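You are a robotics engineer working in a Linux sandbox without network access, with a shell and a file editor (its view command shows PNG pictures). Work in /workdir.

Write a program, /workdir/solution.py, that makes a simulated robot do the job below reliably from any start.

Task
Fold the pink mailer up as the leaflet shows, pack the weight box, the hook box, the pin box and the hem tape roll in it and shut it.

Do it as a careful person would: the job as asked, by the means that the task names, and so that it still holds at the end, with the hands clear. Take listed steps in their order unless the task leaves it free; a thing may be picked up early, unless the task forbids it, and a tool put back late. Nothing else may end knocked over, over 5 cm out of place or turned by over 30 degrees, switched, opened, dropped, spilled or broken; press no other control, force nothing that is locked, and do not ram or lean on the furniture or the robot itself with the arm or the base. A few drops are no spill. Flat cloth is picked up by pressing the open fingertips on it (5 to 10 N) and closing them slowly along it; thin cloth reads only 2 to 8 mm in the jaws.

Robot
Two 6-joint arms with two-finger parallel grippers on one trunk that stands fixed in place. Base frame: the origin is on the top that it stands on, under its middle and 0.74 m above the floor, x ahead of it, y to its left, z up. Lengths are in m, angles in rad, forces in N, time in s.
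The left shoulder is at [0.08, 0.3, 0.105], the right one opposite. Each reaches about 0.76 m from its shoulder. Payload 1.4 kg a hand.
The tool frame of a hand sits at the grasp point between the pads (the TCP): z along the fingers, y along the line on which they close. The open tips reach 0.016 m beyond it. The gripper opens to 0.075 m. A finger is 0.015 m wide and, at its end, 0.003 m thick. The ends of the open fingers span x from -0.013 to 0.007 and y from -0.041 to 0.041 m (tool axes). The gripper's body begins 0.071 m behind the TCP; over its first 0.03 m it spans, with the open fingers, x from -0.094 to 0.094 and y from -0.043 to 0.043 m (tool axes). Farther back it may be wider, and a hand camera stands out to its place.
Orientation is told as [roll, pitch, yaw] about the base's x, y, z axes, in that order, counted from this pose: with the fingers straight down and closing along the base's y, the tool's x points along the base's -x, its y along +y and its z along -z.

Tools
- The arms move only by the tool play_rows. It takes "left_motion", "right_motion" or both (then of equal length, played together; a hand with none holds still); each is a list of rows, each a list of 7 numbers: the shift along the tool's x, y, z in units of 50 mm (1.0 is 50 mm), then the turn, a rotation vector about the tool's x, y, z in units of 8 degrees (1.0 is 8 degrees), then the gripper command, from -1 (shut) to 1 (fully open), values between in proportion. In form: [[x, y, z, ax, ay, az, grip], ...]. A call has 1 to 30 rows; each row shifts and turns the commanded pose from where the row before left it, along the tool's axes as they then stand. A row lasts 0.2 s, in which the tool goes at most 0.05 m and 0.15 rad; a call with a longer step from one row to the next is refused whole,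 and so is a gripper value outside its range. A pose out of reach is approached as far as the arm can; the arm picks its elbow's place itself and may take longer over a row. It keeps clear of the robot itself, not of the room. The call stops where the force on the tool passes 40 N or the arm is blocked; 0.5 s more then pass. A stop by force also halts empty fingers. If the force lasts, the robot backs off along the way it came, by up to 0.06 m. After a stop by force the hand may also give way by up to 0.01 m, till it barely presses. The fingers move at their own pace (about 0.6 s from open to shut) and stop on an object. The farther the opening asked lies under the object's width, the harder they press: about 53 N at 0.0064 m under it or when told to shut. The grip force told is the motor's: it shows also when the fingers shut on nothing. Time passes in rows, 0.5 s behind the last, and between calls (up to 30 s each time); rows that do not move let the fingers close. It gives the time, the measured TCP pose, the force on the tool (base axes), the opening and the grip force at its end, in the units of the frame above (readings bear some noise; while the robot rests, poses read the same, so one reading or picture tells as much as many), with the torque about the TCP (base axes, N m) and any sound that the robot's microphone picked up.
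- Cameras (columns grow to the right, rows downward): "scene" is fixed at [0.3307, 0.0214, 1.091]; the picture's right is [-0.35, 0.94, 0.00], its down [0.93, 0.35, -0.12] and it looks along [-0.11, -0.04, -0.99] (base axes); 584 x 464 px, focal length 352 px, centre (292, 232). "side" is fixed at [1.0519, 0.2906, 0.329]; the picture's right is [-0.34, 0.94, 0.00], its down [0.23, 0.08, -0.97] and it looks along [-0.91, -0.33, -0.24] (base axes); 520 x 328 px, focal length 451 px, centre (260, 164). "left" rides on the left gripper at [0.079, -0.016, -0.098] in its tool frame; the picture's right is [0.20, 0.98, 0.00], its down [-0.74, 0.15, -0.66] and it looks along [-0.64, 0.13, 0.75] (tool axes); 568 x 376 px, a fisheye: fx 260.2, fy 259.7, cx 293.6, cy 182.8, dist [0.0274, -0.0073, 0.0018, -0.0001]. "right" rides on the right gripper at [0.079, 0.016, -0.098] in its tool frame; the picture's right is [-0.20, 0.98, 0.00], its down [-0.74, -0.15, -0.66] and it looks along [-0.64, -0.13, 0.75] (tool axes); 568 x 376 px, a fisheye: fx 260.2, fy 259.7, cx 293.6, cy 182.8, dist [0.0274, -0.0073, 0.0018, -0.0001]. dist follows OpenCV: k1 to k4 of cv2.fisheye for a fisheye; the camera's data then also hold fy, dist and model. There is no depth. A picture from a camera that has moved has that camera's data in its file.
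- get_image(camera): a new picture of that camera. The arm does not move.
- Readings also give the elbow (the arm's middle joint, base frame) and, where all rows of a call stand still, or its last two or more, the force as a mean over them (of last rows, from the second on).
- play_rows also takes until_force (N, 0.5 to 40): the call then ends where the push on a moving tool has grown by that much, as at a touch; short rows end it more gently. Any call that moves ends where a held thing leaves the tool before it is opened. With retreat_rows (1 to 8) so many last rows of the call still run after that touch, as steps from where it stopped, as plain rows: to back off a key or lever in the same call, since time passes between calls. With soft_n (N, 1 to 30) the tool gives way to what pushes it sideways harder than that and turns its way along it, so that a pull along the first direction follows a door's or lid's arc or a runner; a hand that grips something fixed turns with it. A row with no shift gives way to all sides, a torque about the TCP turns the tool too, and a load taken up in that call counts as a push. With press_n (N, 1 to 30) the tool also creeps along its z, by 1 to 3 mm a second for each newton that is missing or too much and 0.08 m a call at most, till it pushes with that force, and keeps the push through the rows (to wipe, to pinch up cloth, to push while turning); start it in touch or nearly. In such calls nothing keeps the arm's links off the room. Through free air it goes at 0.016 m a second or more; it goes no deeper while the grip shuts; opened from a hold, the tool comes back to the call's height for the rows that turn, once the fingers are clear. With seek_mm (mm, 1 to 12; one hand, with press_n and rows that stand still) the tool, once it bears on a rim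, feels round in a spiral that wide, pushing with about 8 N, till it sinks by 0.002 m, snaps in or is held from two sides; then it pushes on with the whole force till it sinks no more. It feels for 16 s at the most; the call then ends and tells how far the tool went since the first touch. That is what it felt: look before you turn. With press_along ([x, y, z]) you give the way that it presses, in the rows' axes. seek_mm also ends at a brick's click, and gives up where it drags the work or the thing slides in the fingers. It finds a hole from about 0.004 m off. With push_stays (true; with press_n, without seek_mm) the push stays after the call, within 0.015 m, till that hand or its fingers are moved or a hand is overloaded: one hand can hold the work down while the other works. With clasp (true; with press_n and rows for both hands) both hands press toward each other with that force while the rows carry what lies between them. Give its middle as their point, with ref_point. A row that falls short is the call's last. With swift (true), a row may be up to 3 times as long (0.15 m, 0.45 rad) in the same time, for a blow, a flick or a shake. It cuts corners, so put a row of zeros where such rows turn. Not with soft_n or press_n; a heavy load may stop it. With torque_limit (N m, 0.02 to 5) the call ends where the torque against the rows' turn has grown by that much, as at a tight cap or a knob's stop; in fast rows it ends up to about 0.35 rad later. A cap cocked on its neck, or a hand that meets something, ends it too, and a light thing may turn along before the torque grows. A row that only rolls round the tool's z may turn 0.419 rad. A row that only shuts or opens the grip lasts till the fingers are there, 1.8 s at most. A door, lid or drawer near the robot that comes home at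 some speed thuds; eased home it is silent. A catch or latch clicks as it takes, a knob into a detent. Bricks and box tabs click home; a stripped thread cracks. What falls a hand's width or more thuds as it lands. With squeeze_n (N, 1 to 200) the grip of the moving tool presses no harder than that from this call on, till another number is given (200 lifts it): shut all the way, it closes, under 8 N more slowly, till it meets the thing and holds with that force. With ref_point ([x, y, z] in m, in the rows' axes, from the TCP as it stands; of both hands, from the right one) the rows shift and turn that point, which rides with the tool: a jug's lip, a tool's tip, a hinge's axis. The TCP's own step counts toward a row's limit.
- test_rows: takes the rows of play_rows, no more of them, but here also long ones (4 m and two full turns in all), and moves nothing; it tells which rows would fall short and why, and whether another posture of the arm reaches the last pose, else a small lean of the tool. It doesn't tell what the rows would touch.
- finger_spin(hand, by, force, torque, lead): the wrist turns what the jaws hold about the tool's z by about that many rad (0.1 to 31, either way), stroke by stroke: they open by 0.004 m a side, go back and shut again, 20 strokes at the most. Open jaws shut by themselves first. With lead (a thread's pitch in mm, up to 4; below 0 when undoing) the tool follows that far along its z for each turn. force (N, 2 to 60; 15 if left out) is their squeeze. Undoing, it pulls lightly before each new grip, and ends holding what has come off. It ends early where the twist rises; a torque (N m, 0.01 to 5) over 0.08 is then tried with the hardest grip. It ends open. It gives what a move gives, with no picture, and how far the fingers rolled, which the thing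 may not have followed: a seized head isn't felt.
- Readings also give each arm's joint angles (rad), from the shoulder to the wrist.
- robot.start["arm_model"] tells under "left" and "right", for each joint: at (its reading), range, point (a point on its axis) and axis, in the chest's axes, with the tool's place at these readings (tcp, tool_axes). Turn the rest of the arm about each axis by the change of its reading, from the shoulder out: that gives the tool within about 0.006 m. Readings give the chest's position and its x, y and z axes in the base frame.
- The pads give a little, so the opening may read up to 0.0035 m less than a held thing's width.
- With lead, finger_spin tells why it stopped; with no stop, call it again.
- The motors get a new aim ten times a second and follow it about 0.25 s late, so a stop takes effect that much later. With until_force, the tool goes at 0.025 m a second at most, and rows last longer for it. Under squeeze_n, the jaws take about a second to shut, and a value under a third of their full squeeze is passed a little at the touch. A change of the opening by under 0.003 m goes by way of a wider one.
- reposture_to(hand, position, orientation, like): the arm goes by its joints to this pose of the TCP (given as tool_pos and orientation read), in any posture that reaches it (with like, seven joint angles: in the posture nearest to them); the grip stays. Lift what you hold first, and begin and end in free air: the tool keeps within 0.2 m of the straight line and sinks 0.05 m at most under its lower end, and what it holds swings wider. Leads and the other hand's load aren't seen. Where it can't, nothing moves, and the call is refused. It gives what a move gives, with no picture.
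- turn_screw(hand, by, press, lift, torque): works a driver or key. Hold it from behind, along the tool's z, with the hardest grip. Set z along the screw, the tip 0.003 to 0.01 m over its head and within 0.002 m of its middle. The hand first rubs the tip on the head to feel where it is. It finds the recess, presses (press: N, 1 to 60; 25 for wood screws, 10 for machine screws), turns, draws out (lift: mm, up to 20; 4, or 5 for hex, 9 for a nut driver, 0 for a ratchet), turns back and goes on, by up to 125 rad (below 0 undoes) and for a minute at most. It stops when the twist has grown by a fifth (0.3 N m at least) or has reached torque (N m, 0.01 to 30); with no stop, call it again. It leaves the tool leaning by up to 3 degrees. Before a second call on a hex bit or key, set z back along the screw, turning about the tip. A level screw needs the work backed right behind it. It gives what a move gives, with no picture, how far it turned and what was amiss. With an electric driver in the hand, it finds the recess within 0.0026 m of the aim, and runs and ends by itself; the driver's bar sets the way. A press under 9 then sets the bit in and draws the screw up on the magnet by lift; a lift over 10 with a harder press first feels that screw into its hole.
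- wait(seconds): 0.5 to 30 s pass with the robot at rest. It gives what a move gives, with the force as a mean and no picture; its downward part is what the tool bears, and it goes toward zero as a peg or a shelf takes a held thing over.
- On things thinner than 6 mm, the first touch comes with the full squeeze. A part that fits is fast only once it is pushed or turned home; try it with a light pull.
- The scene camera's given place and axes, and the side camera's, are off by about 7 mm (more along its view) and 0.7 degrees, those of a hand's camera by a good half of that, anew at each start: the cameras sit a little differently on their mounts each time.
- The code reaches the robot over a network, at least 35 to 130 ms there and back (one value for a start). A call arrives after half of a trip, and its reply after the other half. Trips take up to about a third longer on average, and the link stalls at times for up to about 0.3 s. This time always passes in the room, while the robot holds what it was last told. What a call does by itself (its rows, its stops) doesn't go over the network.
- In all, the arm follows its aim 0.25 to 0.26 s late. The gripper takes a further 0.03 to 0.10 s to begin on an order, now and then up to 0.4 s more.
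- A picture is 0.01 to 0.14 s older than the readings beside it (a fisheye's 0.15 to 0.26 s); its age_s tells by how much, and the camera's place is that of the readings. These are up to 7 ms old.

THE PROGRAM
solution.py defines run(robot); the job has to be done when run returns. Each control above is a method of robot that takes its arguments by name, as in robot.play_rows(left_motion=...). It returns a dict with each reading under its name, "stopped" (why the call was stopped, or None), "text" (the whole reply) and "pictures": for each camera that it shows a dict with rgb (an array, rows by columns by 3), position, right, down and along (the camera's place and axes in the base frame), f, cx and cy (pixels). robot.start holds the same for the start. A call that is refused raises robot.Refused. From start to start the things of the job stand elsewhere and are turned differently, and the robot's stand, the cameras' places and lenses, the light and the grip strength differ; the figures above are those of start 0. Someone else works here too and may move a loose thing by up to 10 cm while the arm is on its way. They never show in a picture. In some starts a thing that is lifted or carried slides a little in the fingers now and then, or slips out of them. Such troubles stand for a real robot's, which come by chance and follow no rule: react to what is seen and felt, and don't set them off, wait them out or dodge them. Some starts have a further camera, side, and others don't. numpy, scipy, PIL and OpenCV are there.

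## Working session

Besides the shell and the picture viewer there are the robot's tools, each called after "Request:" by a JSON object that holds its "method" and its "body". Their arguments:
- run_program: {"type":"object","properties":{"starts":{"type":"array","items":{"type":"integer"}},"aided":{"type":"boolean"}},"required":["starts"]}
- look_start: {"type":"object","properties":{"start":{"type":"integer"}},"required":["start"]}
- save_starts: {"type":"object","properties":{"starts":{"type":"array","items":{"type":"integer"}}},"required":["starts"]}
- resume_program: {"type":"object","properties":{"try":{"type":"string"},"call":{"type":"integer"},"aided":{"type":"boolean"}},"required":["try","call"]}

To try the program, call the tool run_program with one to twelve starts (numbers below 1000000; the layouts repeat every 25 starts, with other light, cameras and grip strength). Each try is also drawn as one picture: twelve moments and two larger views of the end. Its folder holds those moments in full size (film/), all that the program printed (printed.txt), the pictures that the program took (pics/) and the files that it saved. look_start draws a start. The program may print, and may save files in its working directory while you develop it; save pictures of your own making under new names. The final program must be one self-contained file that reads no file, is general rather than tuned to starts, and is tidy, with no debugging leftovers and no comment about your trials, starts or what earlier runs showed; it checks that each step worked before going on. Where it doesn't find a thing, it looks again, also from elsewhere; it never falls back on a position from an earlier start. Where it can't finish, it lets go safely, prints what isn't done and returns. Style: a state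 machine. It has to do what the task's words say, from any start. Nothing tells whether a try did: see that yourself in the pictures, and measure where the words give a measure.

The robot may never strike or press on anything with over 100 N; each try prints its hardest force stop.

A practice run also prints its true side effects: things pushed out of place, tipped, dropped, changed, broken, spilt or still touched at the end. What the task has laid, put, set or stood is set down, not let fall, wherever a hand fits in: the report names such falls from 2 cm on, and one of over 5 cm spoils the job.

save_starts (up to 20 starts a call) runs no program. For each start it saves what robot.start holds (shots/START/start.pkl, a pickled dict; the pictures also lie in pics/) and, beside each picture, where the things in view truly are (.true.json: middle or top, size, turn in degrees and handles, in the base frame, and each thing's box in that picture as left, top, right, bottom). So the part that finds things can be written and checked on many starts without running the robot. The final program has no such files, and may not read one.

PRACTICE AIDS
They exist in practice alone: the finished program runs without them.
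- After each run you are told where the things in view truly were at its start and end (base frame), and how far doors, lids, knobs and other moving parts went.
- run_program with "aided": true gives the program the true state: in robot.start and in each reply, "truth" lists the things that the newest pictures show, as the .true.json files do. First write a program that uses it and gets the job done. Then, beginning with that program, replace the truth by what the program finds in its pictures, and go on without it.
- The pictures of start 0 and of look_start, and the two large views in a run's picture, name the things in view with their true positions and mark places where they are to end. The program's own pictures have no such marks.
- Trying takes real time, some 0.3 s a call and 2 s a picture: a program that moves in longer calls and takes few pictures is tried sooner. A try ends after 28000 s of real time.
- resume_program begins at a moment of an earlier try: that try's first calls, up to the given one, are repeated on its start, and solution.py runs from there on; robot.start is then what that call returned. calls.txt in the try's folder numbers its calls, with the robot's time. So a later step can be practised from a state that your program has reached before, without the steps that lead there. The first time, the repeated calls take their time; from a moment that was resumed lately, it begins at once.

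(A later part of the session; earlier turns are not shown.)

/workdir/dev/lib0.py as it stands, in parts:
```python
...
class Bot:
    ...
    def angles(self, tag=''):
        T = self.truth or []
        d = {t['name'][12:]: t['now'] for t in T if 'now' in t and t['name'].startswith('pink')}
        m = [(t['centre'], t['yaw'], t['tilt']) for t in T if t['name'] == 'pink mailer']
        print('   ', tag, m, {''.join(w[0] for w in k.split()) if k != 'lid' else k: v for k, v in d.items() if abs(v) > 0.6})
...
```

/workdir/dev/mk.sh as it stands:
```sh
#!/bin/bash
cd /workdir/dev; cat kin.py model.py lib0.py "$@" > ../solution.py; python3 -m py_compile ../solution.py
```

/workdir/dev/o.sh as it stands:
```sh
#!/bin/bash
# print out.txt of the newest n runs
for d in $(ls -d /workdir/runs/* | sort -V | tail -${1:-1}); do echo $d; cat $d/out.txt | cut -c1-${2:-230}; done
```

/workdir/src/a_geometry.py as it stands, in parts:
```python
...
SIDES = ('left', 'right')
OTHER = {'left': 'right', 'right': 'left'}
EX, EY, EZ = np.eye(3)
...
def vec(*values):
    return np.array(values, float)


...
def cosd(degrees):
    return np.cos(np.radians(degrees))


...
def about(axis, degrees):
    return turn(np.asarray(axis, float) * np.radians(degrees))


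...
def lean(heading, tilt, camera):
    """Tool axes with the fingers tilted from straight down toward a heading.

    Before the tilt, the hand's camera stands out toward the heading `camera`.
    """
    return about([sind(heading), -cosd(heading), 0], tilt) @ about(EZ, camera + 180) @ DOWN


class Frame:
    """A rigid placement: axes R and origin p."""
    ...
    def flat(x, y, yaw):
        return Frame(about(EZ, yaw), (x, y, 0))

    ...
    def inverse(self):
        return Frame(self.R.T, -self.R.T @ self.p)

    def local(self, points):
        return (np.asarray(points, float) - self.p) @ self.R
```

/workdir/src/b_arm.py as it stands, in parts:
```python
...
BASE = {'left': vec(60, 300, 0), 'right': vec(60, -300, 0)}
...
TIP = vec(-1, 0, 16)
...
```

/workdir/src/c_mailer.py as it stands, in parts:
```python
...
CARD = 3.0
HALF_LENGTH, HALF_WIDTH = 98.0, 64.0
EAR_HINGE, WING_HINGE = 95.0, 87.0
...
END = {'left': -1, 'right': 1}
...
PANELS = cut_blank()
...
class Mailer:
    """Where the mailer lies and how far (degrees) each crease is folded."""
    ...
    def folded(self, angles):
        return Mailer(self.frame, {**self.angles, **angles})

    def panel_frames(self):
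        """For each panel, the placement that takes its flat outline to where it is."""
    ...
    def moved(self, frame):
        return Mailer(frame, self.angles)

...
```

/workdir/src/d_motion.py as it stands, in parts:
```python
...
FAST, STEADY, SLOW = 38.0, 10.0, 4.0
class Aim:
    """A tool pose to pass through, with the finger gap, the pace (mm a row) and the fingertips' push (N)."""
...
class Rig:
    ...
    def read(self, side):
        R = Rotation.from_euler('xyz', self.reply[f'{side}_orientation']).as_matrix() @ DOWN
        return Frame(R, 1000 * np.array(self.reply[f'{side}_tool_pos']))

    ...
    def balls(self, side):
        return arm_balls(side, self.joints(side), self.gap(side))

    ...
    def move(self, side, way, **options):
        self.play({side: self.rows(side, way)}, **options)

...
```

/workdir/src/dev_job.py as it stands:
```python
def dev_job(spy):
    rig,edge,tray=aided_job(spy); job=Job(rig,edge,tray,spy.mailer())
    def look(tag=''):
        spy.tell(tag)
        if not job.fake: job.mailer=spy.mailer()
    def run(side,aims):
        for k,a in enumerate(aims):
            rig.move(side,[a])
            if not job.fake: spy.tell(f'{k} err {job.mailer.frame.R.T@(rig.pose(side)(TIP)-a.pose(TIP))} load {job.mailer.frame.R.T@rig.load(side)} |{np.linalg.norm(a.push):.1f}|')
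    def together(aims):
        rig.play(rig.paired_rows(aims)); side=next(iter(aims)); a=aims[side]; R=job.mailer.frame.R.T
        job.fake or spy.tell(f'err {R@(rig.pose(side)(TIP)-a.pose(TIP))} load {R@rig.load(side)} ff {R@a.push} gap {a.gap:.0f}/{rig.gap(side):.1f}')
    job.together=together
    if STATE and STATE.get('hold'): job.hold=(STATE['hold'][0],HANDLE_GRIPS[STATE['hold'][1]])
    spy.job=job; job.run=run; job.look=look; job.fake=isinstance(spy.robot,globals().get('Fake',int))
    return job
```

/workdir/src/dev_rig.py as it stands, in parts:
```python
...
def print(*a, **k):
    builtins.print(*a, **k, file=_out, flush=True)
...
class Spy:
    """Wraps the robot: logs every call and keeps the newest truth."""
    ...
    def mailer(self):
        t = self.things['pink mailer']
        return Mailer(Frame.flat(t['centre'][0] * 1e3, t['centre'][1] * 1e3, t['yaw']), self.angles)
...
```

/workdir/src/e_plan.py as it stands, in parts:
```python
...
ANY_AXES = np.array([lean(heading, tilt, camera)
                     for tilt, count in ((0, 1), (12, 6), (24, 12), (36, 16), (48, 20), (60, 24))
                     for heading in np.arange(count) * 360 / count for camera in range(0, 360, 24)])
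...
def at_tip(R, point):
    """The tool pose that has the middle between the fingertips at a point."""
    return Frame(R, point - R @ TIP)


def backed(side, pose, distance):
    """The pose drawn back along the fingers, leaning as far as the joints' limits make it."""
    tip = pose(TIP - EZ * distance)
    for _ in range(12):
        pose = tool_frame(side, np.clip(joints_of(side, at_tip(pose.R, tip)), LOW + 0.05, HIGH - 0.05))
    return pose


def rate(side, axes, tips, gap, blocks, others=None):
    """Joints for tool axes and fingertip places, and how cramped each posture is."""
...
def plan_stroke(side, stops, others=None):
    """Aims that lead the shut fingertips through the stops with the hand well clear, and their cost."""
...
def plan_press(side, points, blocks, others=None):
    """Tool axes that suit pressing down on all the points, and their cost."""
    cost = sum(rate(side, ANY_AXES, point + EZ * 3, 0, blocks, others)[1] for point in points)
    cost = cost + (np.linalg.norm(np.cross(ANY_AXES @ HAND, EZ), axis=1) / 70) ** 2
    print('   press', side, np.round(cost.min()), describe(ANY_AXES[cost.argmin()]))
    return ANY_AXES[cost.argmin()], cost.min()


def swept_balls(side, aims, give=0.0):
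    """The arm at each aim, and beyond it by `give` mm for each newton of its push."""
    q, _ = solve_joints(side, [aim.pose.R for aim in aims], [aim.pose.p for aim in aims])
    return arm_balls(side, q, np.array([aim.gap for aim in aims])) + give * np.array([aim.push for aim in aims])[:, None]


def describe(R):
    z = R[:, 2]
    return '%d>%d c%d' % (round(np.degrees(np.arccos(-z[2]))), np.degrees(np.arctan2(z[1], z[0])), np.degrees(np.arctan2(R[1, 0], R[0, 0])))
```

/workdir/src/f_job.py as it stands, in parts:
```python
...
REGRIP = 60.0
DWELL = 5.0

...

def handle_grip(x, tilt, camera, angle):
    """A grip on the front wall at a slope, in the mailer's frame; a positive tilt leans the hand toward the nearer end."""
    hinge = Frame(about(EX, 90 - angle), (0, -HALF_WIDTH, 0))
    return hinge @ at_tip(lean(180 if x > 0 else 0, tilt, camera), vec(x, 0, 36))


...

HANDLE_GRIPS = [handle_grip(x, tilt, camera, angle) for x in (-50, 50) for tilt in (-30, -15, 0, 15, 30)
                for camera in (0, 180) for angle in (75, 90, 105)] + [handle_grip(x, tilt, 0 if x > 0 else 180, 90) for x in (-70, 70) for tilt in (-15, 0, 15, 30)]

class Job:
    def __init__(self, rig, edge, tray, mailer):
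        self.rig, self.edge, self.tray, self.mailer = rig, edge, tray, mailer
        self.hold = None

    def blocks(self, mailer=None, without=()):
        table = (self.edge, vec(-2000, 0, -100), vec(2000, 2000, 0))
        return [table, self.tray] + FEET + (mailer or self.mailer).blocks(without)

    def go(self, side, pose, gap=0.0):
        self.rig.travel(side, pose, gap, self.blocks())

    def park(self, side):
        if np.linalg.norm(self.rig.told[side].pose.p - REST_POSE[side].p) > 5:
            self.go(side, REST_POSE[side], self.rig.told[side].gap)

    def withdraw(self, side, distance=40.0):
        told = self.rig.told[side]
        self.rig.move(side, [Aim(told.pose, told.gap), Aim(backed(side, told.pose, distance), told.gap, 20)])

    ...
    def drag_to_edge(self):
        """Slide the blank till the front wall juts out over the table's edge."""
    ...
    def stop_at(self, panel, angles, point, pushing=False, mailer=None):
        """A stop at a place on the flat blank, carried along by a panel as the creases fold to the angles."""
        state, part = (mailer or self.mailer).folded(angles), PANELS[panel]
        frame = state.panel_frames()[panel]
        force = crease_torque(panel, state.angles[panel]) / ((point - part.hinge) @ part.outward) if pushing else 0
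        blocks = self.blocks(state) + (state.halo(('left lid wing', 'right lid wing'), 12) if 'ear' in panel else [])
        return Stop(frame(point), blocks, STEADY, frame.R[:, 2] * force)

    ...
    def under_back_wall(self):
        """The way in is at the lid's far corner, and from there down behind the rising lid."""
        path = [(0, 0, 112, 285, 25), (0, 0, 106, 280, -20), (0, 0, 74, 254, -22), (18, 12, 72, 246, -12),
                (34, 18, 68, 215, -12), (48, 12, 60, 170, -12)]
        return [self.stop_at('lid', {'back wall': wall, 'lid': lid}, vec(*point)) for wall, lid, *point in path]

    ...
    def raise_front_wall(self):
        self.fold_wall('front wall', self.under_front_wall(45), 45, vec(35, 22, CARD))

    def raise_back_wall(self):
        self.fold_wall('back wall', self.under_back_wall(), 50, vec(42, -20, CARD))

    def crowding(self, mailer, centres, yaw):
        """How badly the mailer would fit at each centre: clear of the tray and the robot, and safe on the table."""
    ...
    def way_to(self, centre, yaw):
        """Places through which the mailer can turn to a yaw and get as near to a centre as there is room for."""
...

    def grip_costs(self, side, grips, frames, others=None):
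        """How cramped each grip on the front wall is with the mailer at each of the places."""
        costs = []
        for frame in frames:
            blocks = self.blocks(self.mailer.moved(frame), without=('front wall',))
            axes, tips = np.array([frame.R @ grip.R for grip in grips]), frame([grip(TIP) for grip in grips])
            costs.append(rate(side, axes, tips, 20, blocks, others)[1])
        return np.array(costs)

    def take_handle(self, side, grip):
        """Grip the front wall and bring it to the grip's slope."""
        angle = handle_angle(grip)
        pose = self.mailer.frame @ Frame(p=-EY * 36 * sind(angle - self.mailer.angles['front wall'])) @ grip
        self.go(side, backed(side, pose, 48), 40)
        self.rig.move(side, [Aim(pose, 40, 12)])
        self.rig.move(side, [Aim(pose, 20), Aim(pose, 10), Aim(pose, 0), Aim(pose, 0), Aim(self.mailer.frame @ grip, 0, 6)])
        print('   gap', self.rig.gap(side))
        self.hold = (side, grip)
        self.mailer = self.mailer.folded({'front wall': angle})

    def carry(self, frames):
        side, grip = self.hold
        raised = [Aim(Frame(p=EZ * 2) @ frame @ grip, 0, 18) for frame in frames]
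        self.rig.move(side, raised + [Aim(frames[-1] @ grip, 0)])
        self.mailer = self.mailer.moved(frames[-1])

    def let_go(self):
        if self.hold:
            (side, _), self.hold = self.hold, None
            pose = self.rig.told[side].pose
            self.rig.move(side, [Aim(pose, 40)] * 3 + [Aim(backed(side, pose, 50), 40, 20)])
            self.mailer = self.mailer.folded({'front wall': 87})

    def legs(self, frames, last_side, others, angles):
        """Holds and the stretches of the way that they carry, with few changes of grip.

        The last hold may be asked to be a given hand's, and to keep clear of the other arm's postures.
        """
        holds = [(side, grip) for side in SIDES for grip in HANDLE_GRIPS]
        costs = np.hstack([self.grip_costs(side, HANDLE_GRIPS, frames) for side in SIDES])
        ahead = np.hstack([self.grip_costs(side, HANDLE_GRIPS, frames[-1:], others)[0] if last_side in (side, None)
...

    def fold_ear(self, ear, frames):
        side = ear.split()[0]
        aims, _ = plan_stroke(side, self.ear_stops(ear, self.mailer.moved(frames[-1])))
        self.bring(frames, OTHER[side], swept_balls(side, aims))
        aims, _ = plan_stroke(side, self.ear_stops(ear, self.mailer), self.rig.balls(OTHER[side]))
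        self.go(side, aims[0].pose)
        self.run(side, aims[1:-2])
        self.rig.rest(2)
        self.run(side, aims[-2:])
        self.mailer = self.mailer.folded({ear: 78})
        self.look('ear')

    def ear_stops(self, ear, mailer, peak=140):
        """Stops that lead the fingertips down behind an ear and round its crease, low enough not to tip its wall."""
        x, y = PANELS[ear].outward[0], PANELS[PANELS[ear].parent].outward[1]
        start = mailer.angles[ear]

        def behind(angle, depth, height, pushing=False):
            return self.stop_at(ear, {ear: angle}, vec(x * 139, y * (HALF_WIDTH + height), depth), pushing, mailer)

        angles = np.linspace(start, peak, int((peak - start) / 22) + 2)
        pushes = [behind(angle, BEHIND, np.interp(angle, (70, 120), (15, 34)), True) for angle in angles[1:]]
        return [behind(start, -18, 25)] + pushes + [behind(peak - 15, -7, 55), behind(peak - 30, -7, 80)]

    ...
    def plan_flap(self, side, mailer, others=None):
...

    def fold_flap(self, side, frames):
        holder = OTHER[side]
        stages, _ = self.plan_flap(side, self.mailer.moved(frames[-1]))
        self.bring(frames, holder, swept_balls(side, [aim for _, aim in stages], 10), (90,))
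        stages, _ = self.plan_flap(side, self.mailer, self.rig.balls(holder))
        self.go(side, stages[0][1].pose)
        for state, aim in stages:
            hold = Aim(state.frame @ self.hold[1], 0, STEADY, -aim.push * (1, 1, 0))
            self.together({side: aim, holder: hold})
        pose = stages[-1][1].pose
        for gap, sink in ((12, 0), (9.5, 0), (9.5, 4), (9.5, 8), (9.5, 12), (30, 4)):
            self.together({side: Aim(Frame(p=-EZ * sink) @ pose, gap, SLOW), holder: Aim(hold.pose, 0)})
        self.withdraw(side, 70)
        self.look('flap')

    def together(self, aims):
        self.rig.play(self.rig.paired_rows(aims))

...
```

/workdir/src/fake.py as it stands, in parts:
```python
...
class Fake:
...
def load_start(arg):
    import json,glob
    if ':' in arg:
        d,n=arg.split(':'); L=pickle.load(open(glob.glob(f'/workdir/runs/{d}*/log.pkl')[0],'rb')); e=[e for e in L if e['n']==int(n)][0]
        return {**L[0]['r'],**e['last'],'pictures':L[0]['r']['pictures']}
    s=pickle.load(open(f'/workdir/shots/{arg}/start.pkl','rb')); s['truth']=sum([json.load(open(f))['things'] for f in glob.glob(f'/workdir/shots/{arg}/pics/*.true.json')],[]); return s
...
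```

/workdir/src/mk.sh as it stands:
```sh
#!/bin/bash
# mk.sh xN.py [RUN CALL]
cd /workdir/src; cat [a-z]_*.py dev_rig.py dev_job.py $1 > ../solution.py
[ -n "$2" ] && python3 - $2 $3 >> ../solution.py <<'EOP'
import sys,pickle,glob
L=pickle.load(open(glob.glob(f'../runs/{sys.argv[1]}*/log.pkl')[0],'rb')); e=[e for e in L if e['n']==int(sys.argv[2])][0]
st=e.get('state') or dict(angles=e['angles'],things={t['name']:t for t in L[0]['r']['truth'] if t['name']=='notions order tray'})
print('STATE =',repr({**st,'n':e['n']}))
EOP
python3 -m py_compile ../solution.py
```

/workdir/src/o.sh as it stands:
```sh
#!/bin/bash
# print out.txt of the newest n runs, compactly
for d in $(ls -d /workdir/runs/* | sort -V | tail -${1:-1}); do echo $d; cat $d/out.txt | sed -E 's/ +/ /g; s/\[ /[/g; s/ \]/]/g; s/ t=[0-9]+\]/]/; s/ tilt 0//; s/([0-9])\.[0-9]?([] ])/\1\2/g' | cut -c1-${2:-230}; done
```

```bash
cd /workdir/src; ./o.sh 1 210; tail -3 $(ls -d ../runs/* | tail -1)/printed.txt
```

```text
/workdir/runs/040_start0
 [100] [248, -85, 4] -91 tilt 1 fw=74 lfe=77 lbe=-24 rfe=74 rbe=82
 stroke left 21 7 4 5 3 0 0 0 0 0 0 0 60>-59 c-159 | 60>-59 c-174
 legs 0.0
 [('right', '15>90 c0', 50, 1)]
 stroke left 21 7 4 3 1 0 0 0 0 0 0 0 60>-59 c-159 | 60>-75 c-179 | 60>-59 c-174
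 [103] 0 err [-1 3 1] load [1 0 -0] |0.1| [246, -87, 3] -91 tilt 1 fw=74 lfe=76 lbe=3 rfe=74 rbe=82
 [104] 1 err [-0 0 -0] load [-1 -1 1] |0.4| [246, -86, 3] -91 tilt 1 fw=74 lfe=76 lbe=17 rfe=74 rbe=82
 [105] 2 err [-0 0 -0] load [2 0 -1] |0.7| [245, -85, 3] -91 tilt 1 fw=75 lfe=76 lbe=29 rfe=74 rbe=82
 [106] 3 err [-0 0 0] load [3 0 -1] |1.0| [245, -86, 3] -91 tilt 1 fw=75 lfe=76 lbe=49 rfe=74 rbe=82
 [107] 4 err [-1 -0 -2] load [2 0 -1] |1.3| [245, -86, 3] -91 tilt 1 fw=75 lfe=76 lbe=69 rfe=74 rbe=82
 [108] 5 err [0 1 0] load [4 1 -2] |1.6| [245, -86, 3] -91 tilt 1 fw=75 bw=76 lfe=76 lbe=92 rfe=74
 [109] 6 err [-2 1 -3] load [5 1 -3] |1.9| [245, -86, 3] -91 tilt 1 fw=75 bw=72 lfe=76 lbe=110 rfe=74
 [110] 7 err [-3 4 -2] load [5 2 -2] |2.1| [245, -86, 3] -91 tilt 1 fw=75 bw=66 lfe=76 lbe=134 rfe=74
 [112] 0 err [-1 -1 -3] load [-5 -2 4] |0.0| [245, -86, 3] -91 tilt 1 fw=75 bw=66 lfe=76 lbe=111 rfe=74
 [113] 1 err [0 -0 -1] load [-5 -2 3] |0.0| [245, -86, 3] -91 tilt 1 fw=75 bw=66 lfe=76 lbe=74 rfe=74 rbe=82
 [113] ear [245, -86, 3] -91 tilt 1 fw=75 bw=66 lfe=76 lbe=74 rfe=74 rbe=82
 flap left 13 (20, -15, -90) [3 3 1 0 0 0 0 0 0 0 0 0]
 legs 8.0
 [('right', '15>180 c0', 70, 1)]
 gap 2.6
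 flap left 13 (20, -15, -90) [3 3 1 0 0 0 0 0 0 0 0 0]
 [120] err [-0 -0 -1] load [-1 -0 2] ff [0 0 0] gap 0/0 [245, -87, 2] -91 fw=90 bw=67 rfe=74 rbe=81
 [121] err [0 -1 -1] load [1 0 -1] ff [0 0 0] gap 0/0 [246, -88, 17] -91 tilt 9 fw=88 rfe=74 rbe=81 row=7
 [122] err [0 -1 0] load [0 -0 -1] ff [0 0 0] gap 0/0 [246, -88, 17] -91 tilt 9 fw=88 lbe=74 rfe=74 rbe=81 row=7
 [123] err [0 -0 -0] load [0 -0 -0] ff [0 0 0] gap 0/0 [246, -88, 13] -91 tilt 7 fw=90 lfe=76 lbe=74 low=10 lwt=6 liw=5 rfe=74 rbe=81 row=5
 [124] err [-2 1 -3] load [2 0 0] ff [0 0 0] gap 0/0 [247, -88, 5] -91 tilt 3 fw=87 lfe=78 lbe=74 low=29 lwt=14 liw=12 rfe=74 rbe=81
 [125] err [0 -1 -2] load [0 0 -0] ff [1 -0 -0] gap 20/19 [246, -89, 3] -92 tilt 1 fw=89 lfe=88 lbe=78 low=65 lwt=8 liw=7 rfe=74 rbe=81
 [126] err [0 -1 -0] load [4 0 -3] ff [1 -0 -1] gap 58/58 [246, -88, 3] -92 tilt 1 fw=89 lfe=89 lbe=86 low=81 lwt=5 liw=4 rfe=74 rbe=81
 [127] err [-1 -1 -1] load [6 1 -3] ff [1 -0 -1] gap 61/60 [247, -89, 3] -92 tilt 1 fw=89 lfe=90 lbe=94 low=90 lwt=26 liw=12 rfe=74 rbe=81
 [128] err [1 1 3] load [2 0 -4] ff [1 -0 -1] gap 59/58 [249, -95, 3] -93 tilt 1 fw=90 bw=67 lfe=90 lbe=96 low=90 lwt=34 liw=50 rfe=74 rbe=81
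 [129] err [9 2 14] load [2 1 -8] ff [1 -0 -1] gap 45/45 [249, -94, 3] -93 tilt 1 fw=90 bw=67 lfe=90 lbe=94 low=90 lwt=24 liw=74 rfe=74 rbe=81
 [130] err [14 3 20] load [2 1 -10] ff [2 0 -1] gap 29/36 [248, -94, 3] -93 tilt 1 fw=90 bw=68 lfe=90 lbe=90 low=90 lwt=7 liw=100 rfe=74 rbe=81
 [131] err [19 3 22] load [3 1 -9] ff [3 0 -0] gap 16/32 [248, -94, 3] -93 tilt 1 fw=90 bw=68 lfe=90 lbe=90 low=90 lwt=4 liw=104 rfe=74 rbe=81
 [132] err [18 4 22] load [-0 1 -8] ff [0 0 0] gap 12/31 [249, -94, 3] -93 tilt 1 fw=90 bw=68 lfe=90 lbe=90 low=90 lwt=4 liw=104 rfe=74 rbe=81
 [133] err [16 4 22] load [-0 1 -8] ff [0 0 0] gap 10/28 [249, -95, 2] -93 tilt 1 fw=90 bw=70 lfe=90 lbe=90 low=90 lwt=4 liw=107 rfe=74 rbe=81
 [134] err [16 3 26] load [0 2 -12] ff [0 0 0] gap 10/27 [249, -95, 2] -93 tilt 1 fw=90 bw=70 lfe=90 lbe=90 low=90 lwt=4 liw=108 rfe=74 rbe=81
 [135] err [16 3 29] load [1 2 -14] ff [0 0 0] gap 10/27 [249, -95, 2] -93 tilt 1 fw=90 bw=70 lfe=90 lbe=90 low=90 lwt=4 liw=108 rfe=74 rbe=81
 [136] err [16 3 33] load [2 3 -16] ff [0 0 0] gap 10/26 [249, -95, 2] -93 tilt 1 fw=90 bw=70 lfe=90 lbe=90 low=90 lwt=4 liw=109 rfe=74 rbe=81
 [137] err [16 4 25] load [-0 1 -8] ff [0 0 0] gap 30/31 [249, -95, 2] -93 tilt 1 fw=90 bw=71 lfe=90 lbe=89 low=89 lwt=12 liw=100 rfe=74 rbe=81
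 [138] flap [244, -89, 3] -91 tilt 1 fw=90 lfe=88 lbe=77 low=60 lwt=18 liw=69 rfe=74 rbe=81
```

```bash
cd /workdir/src
python3 - <<'E'
s=open('f_job.py').read()
a=s.index("def handle_grip("); b=s.index("class Job:")
s=s[:a]+'''class Grip:
    """A pinch on a standing panel: the hand's pose in the mailer's frame once the creases are at the angles."""

    def __init__(self, panel, angles, pose):
        self.panel, self.angles, self.pose = panel, angles, pose

    def found(self, mailer):
        """The hand's pose for taking hold of the panel as it stands."""
        wanted = Mailer(Frame(), self.angles).panel_frames()[self.panel]
        return mailer.panel_frames()[self.panel] @ wanted.inverse() @ self.pose


def front_grips(angle):
    """Grips on the front wall; a positive tilt leans the hand toward the nearer end."""
    hinge = Frame(about(EX, 90 - angle), (0, -HALF_WIDTH, 0))
    return [Grip('front wall', {'front wall': angle}, hinge @ at_tip(lean(180 * (x > 0), tilt, camera), vec(x, 0, 36)))
            for x in (-50, 50) for tilt in (-30, -15, 0, 15, 30) for camera in (0, 180)]


def ear_grips(end):
    ear = f'{end} back ear'
    return [Grip(ear, {'back wall': 91, ear: 90}, at_tip(lean(90, tilt, -90), vec(END[end] * EAR_HINGE, 24, 26)))
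            for tilt in (15, 25, 35)]


def end_grips(end):
    wall = f'{end} outer wall'
    return [Grip(wall, {wall: 90}, at_tip(lean(90, tilt, camera), vec(END[end] * 94.5, y, 32)))
            for y in (-25, 0, 25) for tilt in (-15, 0, 15, 30) for camera in (-90, 90)]


FRONT_GRIPS = front_grips(87)
STEEP_GRIPS = front_grips(102)
EAR_GRIPS = {end: ear_grips(end) for end in SIDES}
END_GRIPS = {end: end_grips(end) for end in SIDES}


'''+s[b:]
a=s.index("    def grip_costs("); b=s.index("    def fold_ear(")
s=s[:a]+'''    def grip_costs(self, side, grips, frames, others=None):
        """How cramped each grip is with the mailer at each of the places."""
        panel, costs = grips[0].panel, []
        held = [name for name in PANELS if name == panel or 'outer' in panel and name.startswith(panel[:4]) and 'wing' not in name]
        for frame in frames:
            blocks = self.blocks(self.mailer.moved(frame).folded(grips[0].angles), held)
            axes, tips = np.array([frame.R @ grip.pose.R for grip in grips]), frame([grip.pose(TIP) for grip in grips])
            costs.append(rate(side, axes, tips, 20, blocks, others)[1])
        return np.array(costs)

    def take_hold(self, side, grip):
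        """Pinch a panel and bring it to the grip's slope."""
        pose = grip.found(self.mailer)
        self.go(side, backed(side, pose, 48), 40)
        self.rig.move(side, [Aim(pose, 40, 12)])
        self.rig.move(side, [Aim(pose, 20), Aim(pose, 10), Aim(pose, 0), Aim(pose, 0), Aim(self.mailer.frame @ grip.pose, 0, 6)])
        print('   gap', self.rig.gap(side))
        self.hold = (side, grip)
        self.mailer = self.mailer.folded(grip.angles)

    def carry(self, frames):
        side, grip = self.hold
        raised = [Aim(Frame(p=EZ * 2) @ frame @ grip.pose, 0, 18) for frame in frames]
        self.rig.move(side, raised + [Aim(frames[-1] @ grip.pose, 0)])
        self.mailer = self.mailer.moved(frames[-1])

    def let_go(self):
        if self.hold:
            (side, _), self.hold = self.hold, None
            pose = self.rig.told[side].pose
            self.rig.move(side, [Aim(pose, 0)] + [Aim(pose, 40)] * 3 + [Aim(backed(side, pose, 50), 40, 20)])

    def legs(self, grips, frames, last_side, others):
        """Holds and the stretches of the way that they carry, with few changes of grip.

        The last hold may be asked to be a given hand's, and to keep clear of the other arm's postures.
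        """
        holds = [(side, grip) for side in SIDES for grip in grips]
        costs = np.hstack([self.grip_costs(side, grips, frames) for side in SIDES])
        ahead = np.hstack([self.grip_costs(side, grips, frames[-1:], others)[0] if last_side in (side, None)
                           else np.full(len(grips), np.inf) for side in SIDES])
        choices = []
        for cost in costs[::-1]:
            best = (ahead + cost).argmin()
            changed = REGRIP + ahead[best] + cost[best]
            choices.insert(0, (best, changed < ahead))
            ahead = cost + np.minimum(changed, ahead)
        print('   legs', np.round(ahead.min()))
        now, legs = holds.index(self.hold) if self.hold in holds else None, []
        for frame, (best, change) in zip(frames, choices):
            if legs:
                legs[-1][1].append(frame)
            if now is None or change[now]:
                now = best
            if not legs or legs[-1][0] != holds[now]:
                legs.append((holds[now], [frame]))
        print('       ', [(s, describe(g.pose.R), g.pose(TIP).round(), len(f)) for (s, g), f in legs])
        return legs

    def bring(self, grips, frames, last_side=None, others=None):
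        """Slide and turn the mailer through the places, and keep hold of it."""
        for hold, stretch in self.legs(grips, frames, last_side, others):
            if hold != self.hold:
                if self.hold:
                    self.let_go()
                    self.look('let go')
                self.park(OTHER[hold[0]])
                self.take_hold(*hold)
            if len(stretch) > 1:
                self.park(OTHER[hold[0]])
                self.carry(stretch)
                self.look('carried')

'''+s[b:]
s=s.replace("self.bring(frames, OTHER[side], swept_balls(side, aims))","self.bring(FRONT_GRIPS, frames, OTHER[side], swept_balls(side, aims))")
a=s.index("    def fold_flap("); b=s.index("    def together(")
s=s[:a]+'''    def fold_flap(self, side, grips, frames, press):
        holder = OTHER[side]
        stages, _ = self.plan_flap(side, self.mailer.moved(frames[-1]).folded(grips[0].angles))
        self.bring(grips, frames, holder, swept_balls(side, [aim for _, aim in stages], 10))
        grip = self.hold[1].pose
        self.rig.move(holder, [Aim(self.mailer.frame @ grip, 0, STEADY, -EZ * press)])
        self.look('pinned')
        stages, _ = self.plan_flap(side, self.mailer, self.rig.balls(holder))
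        self.go(side, stages[0][1].pose)
        for state, aim in stages:
            hold = Aim(state.frame @ grip, 0, STEADY, -EZ * press - aim.push * (1, 1, 0) * (0 if press else 1))
            self.together({side: aim, holder: hold})
        pose = stages[-1][1].pose
        for gap, sink in ((12, 0), (9.5, 0), (9.5, 4), (9.5, 8), (9.5, 12), (30, 4)):
            self.together({side: Aim(Frame(p=-EZ * sink) @ pose, gap, SLOW), holder: Aim(hold.pose, 0, STEADY, -EZ * press)})
        self.withdraw(side, 70)
        self.mailer = self.mailer.folded({f'{side} {part}': 90 for part in ('outer wall', 'wall top', 'inner wall')})
        self.look('flap')

'''+s[b:]
s=s.replace("DWELL = 5.0","DWELL = 8.0").replace("def ear_stops(self, ear, mailer, peak=140)","def ear_stops(self, ear, mailer, peak=148)")
s=s.replace("np.interp(angle, (70, 120), (15, 34))","np.interp(angle, (70, 120), (15, 22 if y > 0 else 34))")
open('f_job.py','w').write(s)
for f in ('dev_rig.py','dev_job.py'):
    s=open(f).read().replace('HANDLE_GRIPS','all_grips()'); open(f,'w').write(s)
open('dev_rig.py','a').write('''def all_grips(): return FRONT_GRIPS+STEEP_GRIPS+sum(EAR_GRIPS.values(),[])+sum(END_GRIPS.values(),[])
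''')
E
cat x4.py; cat > x4.py <<'E'
def main(spy):
    job=dev_job(spy); job.look()
    job.drag_to_edge()
    job.raise_front_wall(); job.look('front')
    job.bring(FRONT_GRIPS+STEEP_GRIPS,job.way_to(vec(230,-75),222)); job.let_go(); job.look('placed')
    job.raise_back_wall(); job.look('back')
    if job.fake: job.mailer=job.mailer.folded({f'{a} {b} ear':-22 for a in SIDES for b in ('front','back')})
    job.fold_ear('right front ear',job.way_to(vec(235,-75),222))
    job.fold_ear('right back ear',job.way_to(vec(250,-75),270))
    job.fold_ear('left front ear',[job.mailer.frame])
    job.fold_ear('left back ear',[job.mailer.frame])
    job.fold_flap('left',EAR_GRIPS['right'],[job.mailer.frame],9)
E
./mk.sh x4.py && python3 fake.py 0 | cut -c1-200 | grep -v '^  \['
```

```text
def main(spy):
    job=dev_job(spy)
    if job.fake:
        h=job.edge.local(job.mailer.frame.p); job.mailer.frame.p=job.edge(vec(max(h[0],job.edge.local(BASE['right'])[0]+207),80,0))
    job.drag_to_edge(); job.look('dragged')
    job.raise_front_wall(); job.look('front')
    job.bring(job.way_to(vec(230,-75),222)); job.let_go(); job.look(); job.raise_back_wall(); job.look('back')
    if job.fake: job.mailer=job.mailer.folded({f'{a} {b} ear':-22 for a in SIDES for b in ('front','back')})
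    job.fold_ear('right front ear',[job.mailer.frame])
    job.fold_ear('right back ear',job.way_to(vec(240,-80),270))
    job.fold_ear('left front ear',[job.mailer.frame])
    job.fold_ear('left back ear',[job.mailer.frame])
   press left 0.0 12>0 c-167
   press left 0.0 12>0 c-167
   press left 0.0 12>0 c-167
   press left 0.0 12>0 c-167
   stroke right 23 0 5 9 1 0 0 0 0 0 0 1 0 0 0 12>119 c-144 | 24>119 c-144 | 36>135 c-142 | 48>126 c-144 | 48>126 c-127 | 48>126 c-107 | 36>112 c-101
   press left 5.0 24>-90 c-146
   FAKE: robot gap 13, table gap 23
   stroke right 23 0 5 9 1 0 0 0 0 0 0 1 0 0 0 12>119 c-144 | 24>119 c-144 | 36>135 c-142 | 48>126 c-144 | 48>126 c-127 | 48>126 c-107 | 36>112 c-101
   FAKE: robot gap 13, table gap 23
   FAKE: robot gap 13, table gap 23
   FAKE: robot gap 13, table gap 23
   FAKE: robot gap 13, table gap 23
   FAKE: robot gap 13, table gap 23
   FAKE: robot gap 13, table gap 23
   FAKE: robot gap 13, table gap 23
   FAKE: robot gap 13, table gap 23
   FAKE: robot gap 13, table gap 23
   FAKE: robot gap 13, table gap 23
   FAKE: robot gap 13, table gap 23
   FAKE: robot gap 13, table gap 23
   FAKE: robot gap 13, table gap 23
   FAKE: robot gap 13, table gap 23
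   FAKE: robot gap 10, table gap 28
   FAKE: robot gap 10, table gap 101
   way 8 [(140, -95, 1), (160, -85, 0), (170, -75, 0), (180, -75, 0), (190, -75, 0), (200, -75, 0), (210, -75, 0), (220, -75, 0), (230, -75, 0), (230, -75, 0), (230, -75, 0), (230, -75, 0)]
   legs 7.0
        [('left', '12>-90 c0', array([ 50., -57.,  35.]), 13)]
   FAKE: robot gap 17, table gap 120
   gap 0.0
   stroke right 13 0 0 0 1 0 0 0 0 0 0 0 0 1 0 0 0 48>72 c130 | 60>75 c138 | 60>90 c160 | 60>105 c-166 | 48>108 c-149 | 36>112 c-146
   press left 36.0 60>-45 c-139
   FAKE: robot gap -6, table gap -39
   stroke right 13 0 0 0 1 0 0 0 0 0 0 0 0 1 0 0 0 48>72 c130 | 60>75 c138 | 60>90 c160 | 60>105 c-166 | 48>108 c-149 | 36>112 c-146
   FAKE: robot gap -6, table gap -39
   FAKE: robot gap -6, table gap -39
   FAKE: robot gap -6, table gap -56
   FAKE: robot gap -6, table gap -43
   FAKE: robot gap -6, table gap -39
   FAKE: robot gap -6, table gap -39
   FAKE: robot gap -6, table gap -39
   FAKE: robot gap -6, table gap -39
   FAKE: robot gap -6, table gap -39
   FAKE: robot gap -6, table gap -39
   FAKE: robot gap -6, table gap -39
   FAKE: robot gap -6, table gap -39
   FAKE: robot gap -6, table gap -39
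   FAKE: robot gap -6, table gap -39
   FAKE: robot gap -6, table gap -39
   FAKE: robot gap -6, table gap -39
   FAKE: robot gap -23, table gap -26
   FAKE: robot gap -23, table gap 43
   way 0 [(235, -75, 0)]
   stroke right 25 1 3 0 1 4 0 0 1 2 0 0 36>45 c-146 | 36>22 c-140 | 48>18 c-170 | 36>22 c162 | 36>45 c-173 | 48>54 c-179 | 36>45 c-173
   legs 0.0
        [('left', '15>11 c179', array([-50., -66.,  36.]), 2)]Traceback (most recent call last):
  File "/workdir/src/fake.py", line 36, in <module>
    f=Fake(load_start(a)); t=time.time(); main(Spy(f)); print('robot time',round(f.r['t']),'cpu',round(time.time()-t,1))
                                          ~~~~^^^^^^^^
  File "<string>", line 1088, in main
  File "<string>", line 920, in fold_ear
  File "<string>", line 911, in bring
  File "<string>", line 857, in take_hold
  File "<string>", line 730, in go
  File "<string>", line 558, in travel
  File "<string>", line 547, in travel_rows
  File "<string>", line 539, in route
Trouble: no free way for the left arm
```

```bash
cd /workdir/src; python3 - <<'E'
s=open('x4.py').read()
s=s.replace("    job.drag_to_edge()\n","""    if job.fake:
        h=job.edge.local(job.mailer.frame.p); job.mailer.frame.p=job.edge(vec(max(h[0],job.edge.local(BASE['right'])[0]+207),80,0))
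    job.drag_to_edge()
""")
open('x4.py','w').write(s)
E
cat > t.py <<'E'
import sys
sys.argv=sys.argv[:1]+[];exec(open('fake.py').read().split("if __name__")[0])
from multiprocessing import Pool
import builtins
f=Fake(load_start('0')); job=dev_job(Spy(f)); 
def print(*a,**k): pass
base=job.mailer.folded({'front wall':88,**{f'{a} front ear':-15 for a in SIDES}})
def one(a):
    x,y,yaw=a; self=job; wall='back wall'
    job.mailer=base.moved(Frame.flat(x,y,yaw))
    cr=job.crowding(base,vec(x,y,0)[None],yaw)[0]
    if cr>30: return a,999,cr,0,0,''
    def bent(angle): return {wall: angle, 'lid': -1.25 * max(0, angle - 103)}
    def behind(angle, depth, pushing=True): return self.stop_at(wall, bent(angle), vec(50, 113, depth), pushing)
    over = [behind(*stop) for stop in ((65, -5), (90, -5), (115, -3), (133, -3), (146, -4), (152, -4))]
    entry=job.under_back_wall()
    try: aims,c=plan_stroke('right',entry+over)
    except Trouble: return a,999,cr,0,0,''
    blocks = self.blocks(self.mailer.folded(bent(115))) + self.mailer.folded({**bent(150), 'lid': -80}).blocks()
    res=[]
    for hx in (25,45):
        for hy in (-30,-15,0):
            R,pc=plan_press('left',[self.mailer.frame(vec(hx,hy,3))],blocks,swept_balls('right',aims[len(entry):])); res.append((round(pc),hx,hy,describe(R)))
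    res.sort()
    return a,cr+c+res[0][0],cr,c,res[0][0],[r[0] for r in sorted(res,key=lambda r:r[1:3])],res[0]
A=[(x,y,yaw) for x in (190,220,250) for y in (-130,-100,-70,-40) for yaw in (210,222,235)]
with Pool(2) as p: R=p.map(one,A)
for r in sorted(R,key=lambda r:r[1])[:16]: builtins.print(r[0],*[round(v) for v in r[1:5]],*r[5:])
E
time OMP_NUM_THREADS=1 OPENBLAS_NUM_THREADS=1 python3 t.py
```

```text
(190, -40, 235) 18 0 10 8 [36, 10, 18, 21, 8, 27] (8, 45, -15, '12>-59 c47')
(190, -70, 235) 23 0 15 8 [34, 9, 18, 22, 8, 20] (8, 45, -15, '12>-59 c47')
(220, -70, 235) 26 0 14 12 [33, 14, 18, 33, 12, 20] (12, 45, -15, '24>-90 c45')
(220, -100, 235) 28 0 18 10 [33, 13, 18, 32, 10, 20] (10, 45, -15, '24>-90 c45')
(190, -100, 235) 28 0 19 9 [31, 9, 18, 24, 9, 21] (9, 25, -15, '24>-90 c45')
(220, -70, 222) 32 0 11 21 [30, 22, 22, 27, 21, 21] (21, 45, -15, '24>-90 c45')
(190, -40, 222) 33 0 12 21 [26, 22, 22, 28, 21, 23] (21, 45, -15, '24>-90 c45')
(220, -100, 222) 35 0 14 21 [27, 25, 21, 26, 23, 21] (21, 25, 0, '24>-90 c22')
(190, -70, 222) 35 0 16 19 [26, 21, 19, 26, 21, 22] (19, 25, 0, '24>-30 c-142')
(220, -100, 210) 36 0 17 19 [38, 27, 19, 43, 27, 20] (19, 25, 0, '24>-90 c22')
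(190, -70, 210) 36 0 19 17 [45, 26, 17, 45, 26, 18] (17, 25, 0, '24>-90 c22')
(190, -40, 210) 37 1 18 18 [42, 26, 18, 45, 26, 18] (18, 25, 0, '24>-90 c22')
(190, -100, 210) 38 0 21 17 [45, 27, 17, 48, 26, 19] (17, 25, 0, '24>-90 c22')
(190, -100, 222) 39 0 19 20 [26, 21, 20, 26, 21, 24] (20, 25, 0, '24>-30 c-142')
(220, -70, 210) 41 0 16 25 [38, 34, 25, 40, 30, 25] (25, 25, 0, '24>-90 c22')
(190, -130, 222) 43 0 23 20 [26, 21, 20, 26, 21, 26] (20, 25, 0, '24>-30 c-142')
real	0m54.365s
user	1m24.348s
sys	0m20.233s
```

```bash
cd /workdir/src; python3 - <<'E'
s=open('f_job.py').read()
s=s.replace("50, vec(42, -20, CARD))","50, vec(45, -13, CARD))")
open('f_job.py','w').write(s)
s=open('e_plan.py').read()
s=s.replace('''    print('   press',''','''    cost[ANY_AXES[:, 2, 2] > -cosd(30)] = np.inf
    print('   press',''')
open('e_plan.py','w').write(s)
s=open('x4.py').read()
s=s.replace("vec(230,-75),222","vec(220,-72),230").replace("job.fold_ear('right front ear',job.way_to(vec(235,-75),222))","job.fold_ear('right front ear',job.way_to(vec(230,-75),224))")
open('x4.py','w').write(s)
E
./mk.sh x4.py && python3 fake.py 0 2>&1 | cut -c1-200 | grep -v '^  \[' | uniq
```

```text
   stroke right 5 0 0 0 0 0 0 0 0 0 0 0 0 0 0 48>108 c-149 | 36>112 c-146
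   press left 0.0 24>-120 c21
   stroke right 5 0 0 0 0 0 0 0 0 0 0 0 0 0 0 48>108 c-149 | 36>112 c-146
   way 2 [(200, -132, 0), (210, -122, 0), (220, -112, 0), (220, -102, 0), (220, -92, 0), (220, -82, 0), (220, -72, 0), (220, -72, 0), (220, -72, 0), (220, -72, 0), (220, -72, 0), (220, -72, 0), (220, 
   legs 8.0
        [('left', '19>-142 c-3', array([-50., -57.,  35.]), 14)]
Traceback (most recent call last):
  File "/workdir/src/fake.py", line 36, in <module>
    f=Fake(load_start(a)); t=time.time(); main(Spy(f)); print('robot time',round(f.r['t']),'cpu',round(time.time()-t,1))
                                          ~~~~^^^^^^^^
  File "<string>", line 1088, in main
  File "<string>", line 912, in bring
  File "<string>", line 858, in take_hold
  File "<string>", line 731, in go
  File "<string>", line 558, in travel
  File "<string>", line 545, in travel_rows
Trouble: a pose is out of the left arm's reach
```

```bash
cd /workdir/src; python3 - <<'E'
s=open('f_job.py').read()
s=s.replace('''        """The hand's pose for taking hold of the panel as it stands."""
        wanted = Mailer(Frame(), self.angles).panel_frames()[self.panel]
        return mailer.panel_frames()[self.panel] @ wanted.inverse() @ self.pose
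''','''        """The hand's pose for taking hold of the panel as it stands; a wall turns to the fingers by itself."""
        wanted = Mailer(Frame(), self.angles).panel_frames()[self.panel]
        pose = mailer.panel_frames()[self.panel] @ wanted.inverse() @ self.pose
        return pose if 'ear' in self.panel else at_tip(mailer.frame.R @ self.pose.R, pose(TIP))
''')
open('f_job.py','w').write(s)
E
./mk.sh x4.py && python3 fake.py 0 2>&1 | cut -c1-160 | grep -v '^  \[' | uniq
```

```text
   stroke right 5 0 0 0 0 0 0 0 0 0 0 0 0 0 0 48>108 c-149 | 36>112 c-146
   press left 0.0 24>-120 c21
   stroke right 5 0 0 0 0 0 0 0 0 0 0 0 0 0 0 48>108 c-149 | 36>112 c-146
   way 2 [(200, -132, 0), (210, -122, 0), (220, -112, 0), (220, -102, 0), (220, -92, 0), (220, -82, 0), (220, -72, 0), (220, -72, 0), (220, -72, 0), (220, -72, 
   legs 8.0
        [('left', '19>-142 c-3', array([-50., -57.,  35.]), 14)]
   FAKE: robot gap 7, table gap 104
   gap 0.0
   FAKE: robot gap 14, table gap 113
   stroke right 15 0 0 0 1 2 0 1 0 0 0 0 0 1 0 0 0 48>72 c130 | 60>75 c138 | 60>90 c139 | 60>90 c160 | 60>105 c-166 | 48>108 c-149 | 36>112 c-146
   press left 35.0 12>-59 c47
   stroke right 15 0 0 0 1 2 0 1 0 0 0 0 0 1 0 0 0 48>72 c130 | 60>75 c138 | 60>90 c139 | 60>90 c160 | 60>105 c-166 | 48>108 c-149 | 36>112 c-146
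   FAKE: robot gap 47, table gap -28
   FAKE: robot gap 47, table gap -57
   FAKE: robot gap 47, table gap -43
   FAKE: robot gap 15, table gap 46
   FAKE: robot gap 19, table gap 46
   FAKE: robot gap 17, table gap 46
   FAKE: robot gap 10, table gap 45
   FAKE: robot gap 17, table gap 46
   way 0 [(230, -75, 0)]
   stroke right 24 0 1 0 1 7 3 0 1 2 0 0 36>45 c-146 | 36>22 c-140 | 36>22 c-170 | 36>22 c162 | 36>45 c-173 | 48>54 c-179 | 36>45 c-173
   legs 0.0
        [('left', '15>11 c179', array([-50., -66.,  36.]), 2)]
   gap 0.0
   stroke right 49 14 15 3 3 1 1 0 0 0 0 0 12>0 c-167 | 36>22 c-114 | 48>18 c-108 | 48>18 c-136 | 48>18 c-170 | 48>36 c-177 | 48>36 c-144
   FAKE: out of reach right [0.95, -0.82, 1.81, 0.99, 0.14, 0.27]
   FAKE: robot gap 16, table gap 103
   FAKE: robot gap -9, table gap 51
   way 0 [(230, -75, 0), (230, -75, 0), (240, -75, 0), (250, -75, 0)]
   stroke right 19 0 3 1 1 0 0 0 1 0 0 0 48>108 c60 | 48>108 c39 | 36>90 c68 | 36>67 c101 | 24>59 c98 | 24>0 c117
   legs 101.0
        [('left', '15>11 c179', array([-50., -66.,  36.]), 5)]
   stroke right 27 0 2 2 0 2 0 0 4 5 0 0 48>108 c-166 | 48>90 c-171 | 60>75 c179 | 48>72 c-125 | 48>72 c-90
   stroke left 8 1 2 1 0 0 0 0 0 0 0 0 48>-72 c60 | 48>-90 c64 | 48>-90 c98
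   legs 0.0
        [('right', '15>168 c0', array([ 50., -66.,  36.]), 1)]
   gap 0.0
   stroke left 8 1 2 1 0 0 0 0 0 0 0 0 48>-72 c60 | 48>-90 c64 | 48>-90 c98
   stroke left 28 0 2 2 0 2 0 0 4 2 0 0 48>-108 c166 | 48>-90 c171 | 60>-90 c173 | 48>-72 c125 | 48>-54 c151
   legs 0.0
        [('right', '15>168 c0', array([ 50., -66.,  36.]), 1)]
   stroke left 28 0 2 2 0 2 0 0 4 2 0 0 48>-108 c166 | 48>-90 c171 | 60>-90 c173 | 48>-72 c125 | 48>-54 c151
   flap left 36.0 (20, -30, -90) [14.  4.  3.  1.  0.  0.  0.  0.  0.  0.  0.  0.]
   legs 2.0
        [('right', '25>90 c-90', array([95., 24., 26.]), 1)]
   gap 0.0
   flap left 36.0 (20, -30, -90) [14.  4.  3.  1.  0.  0.  0.  0.  0.  0.  0.  0.]
   FAKE: robot gap 16, table gap 69
   FAKE: robot gap 17, table gap 27
robot time 258 cpu 20.3
```

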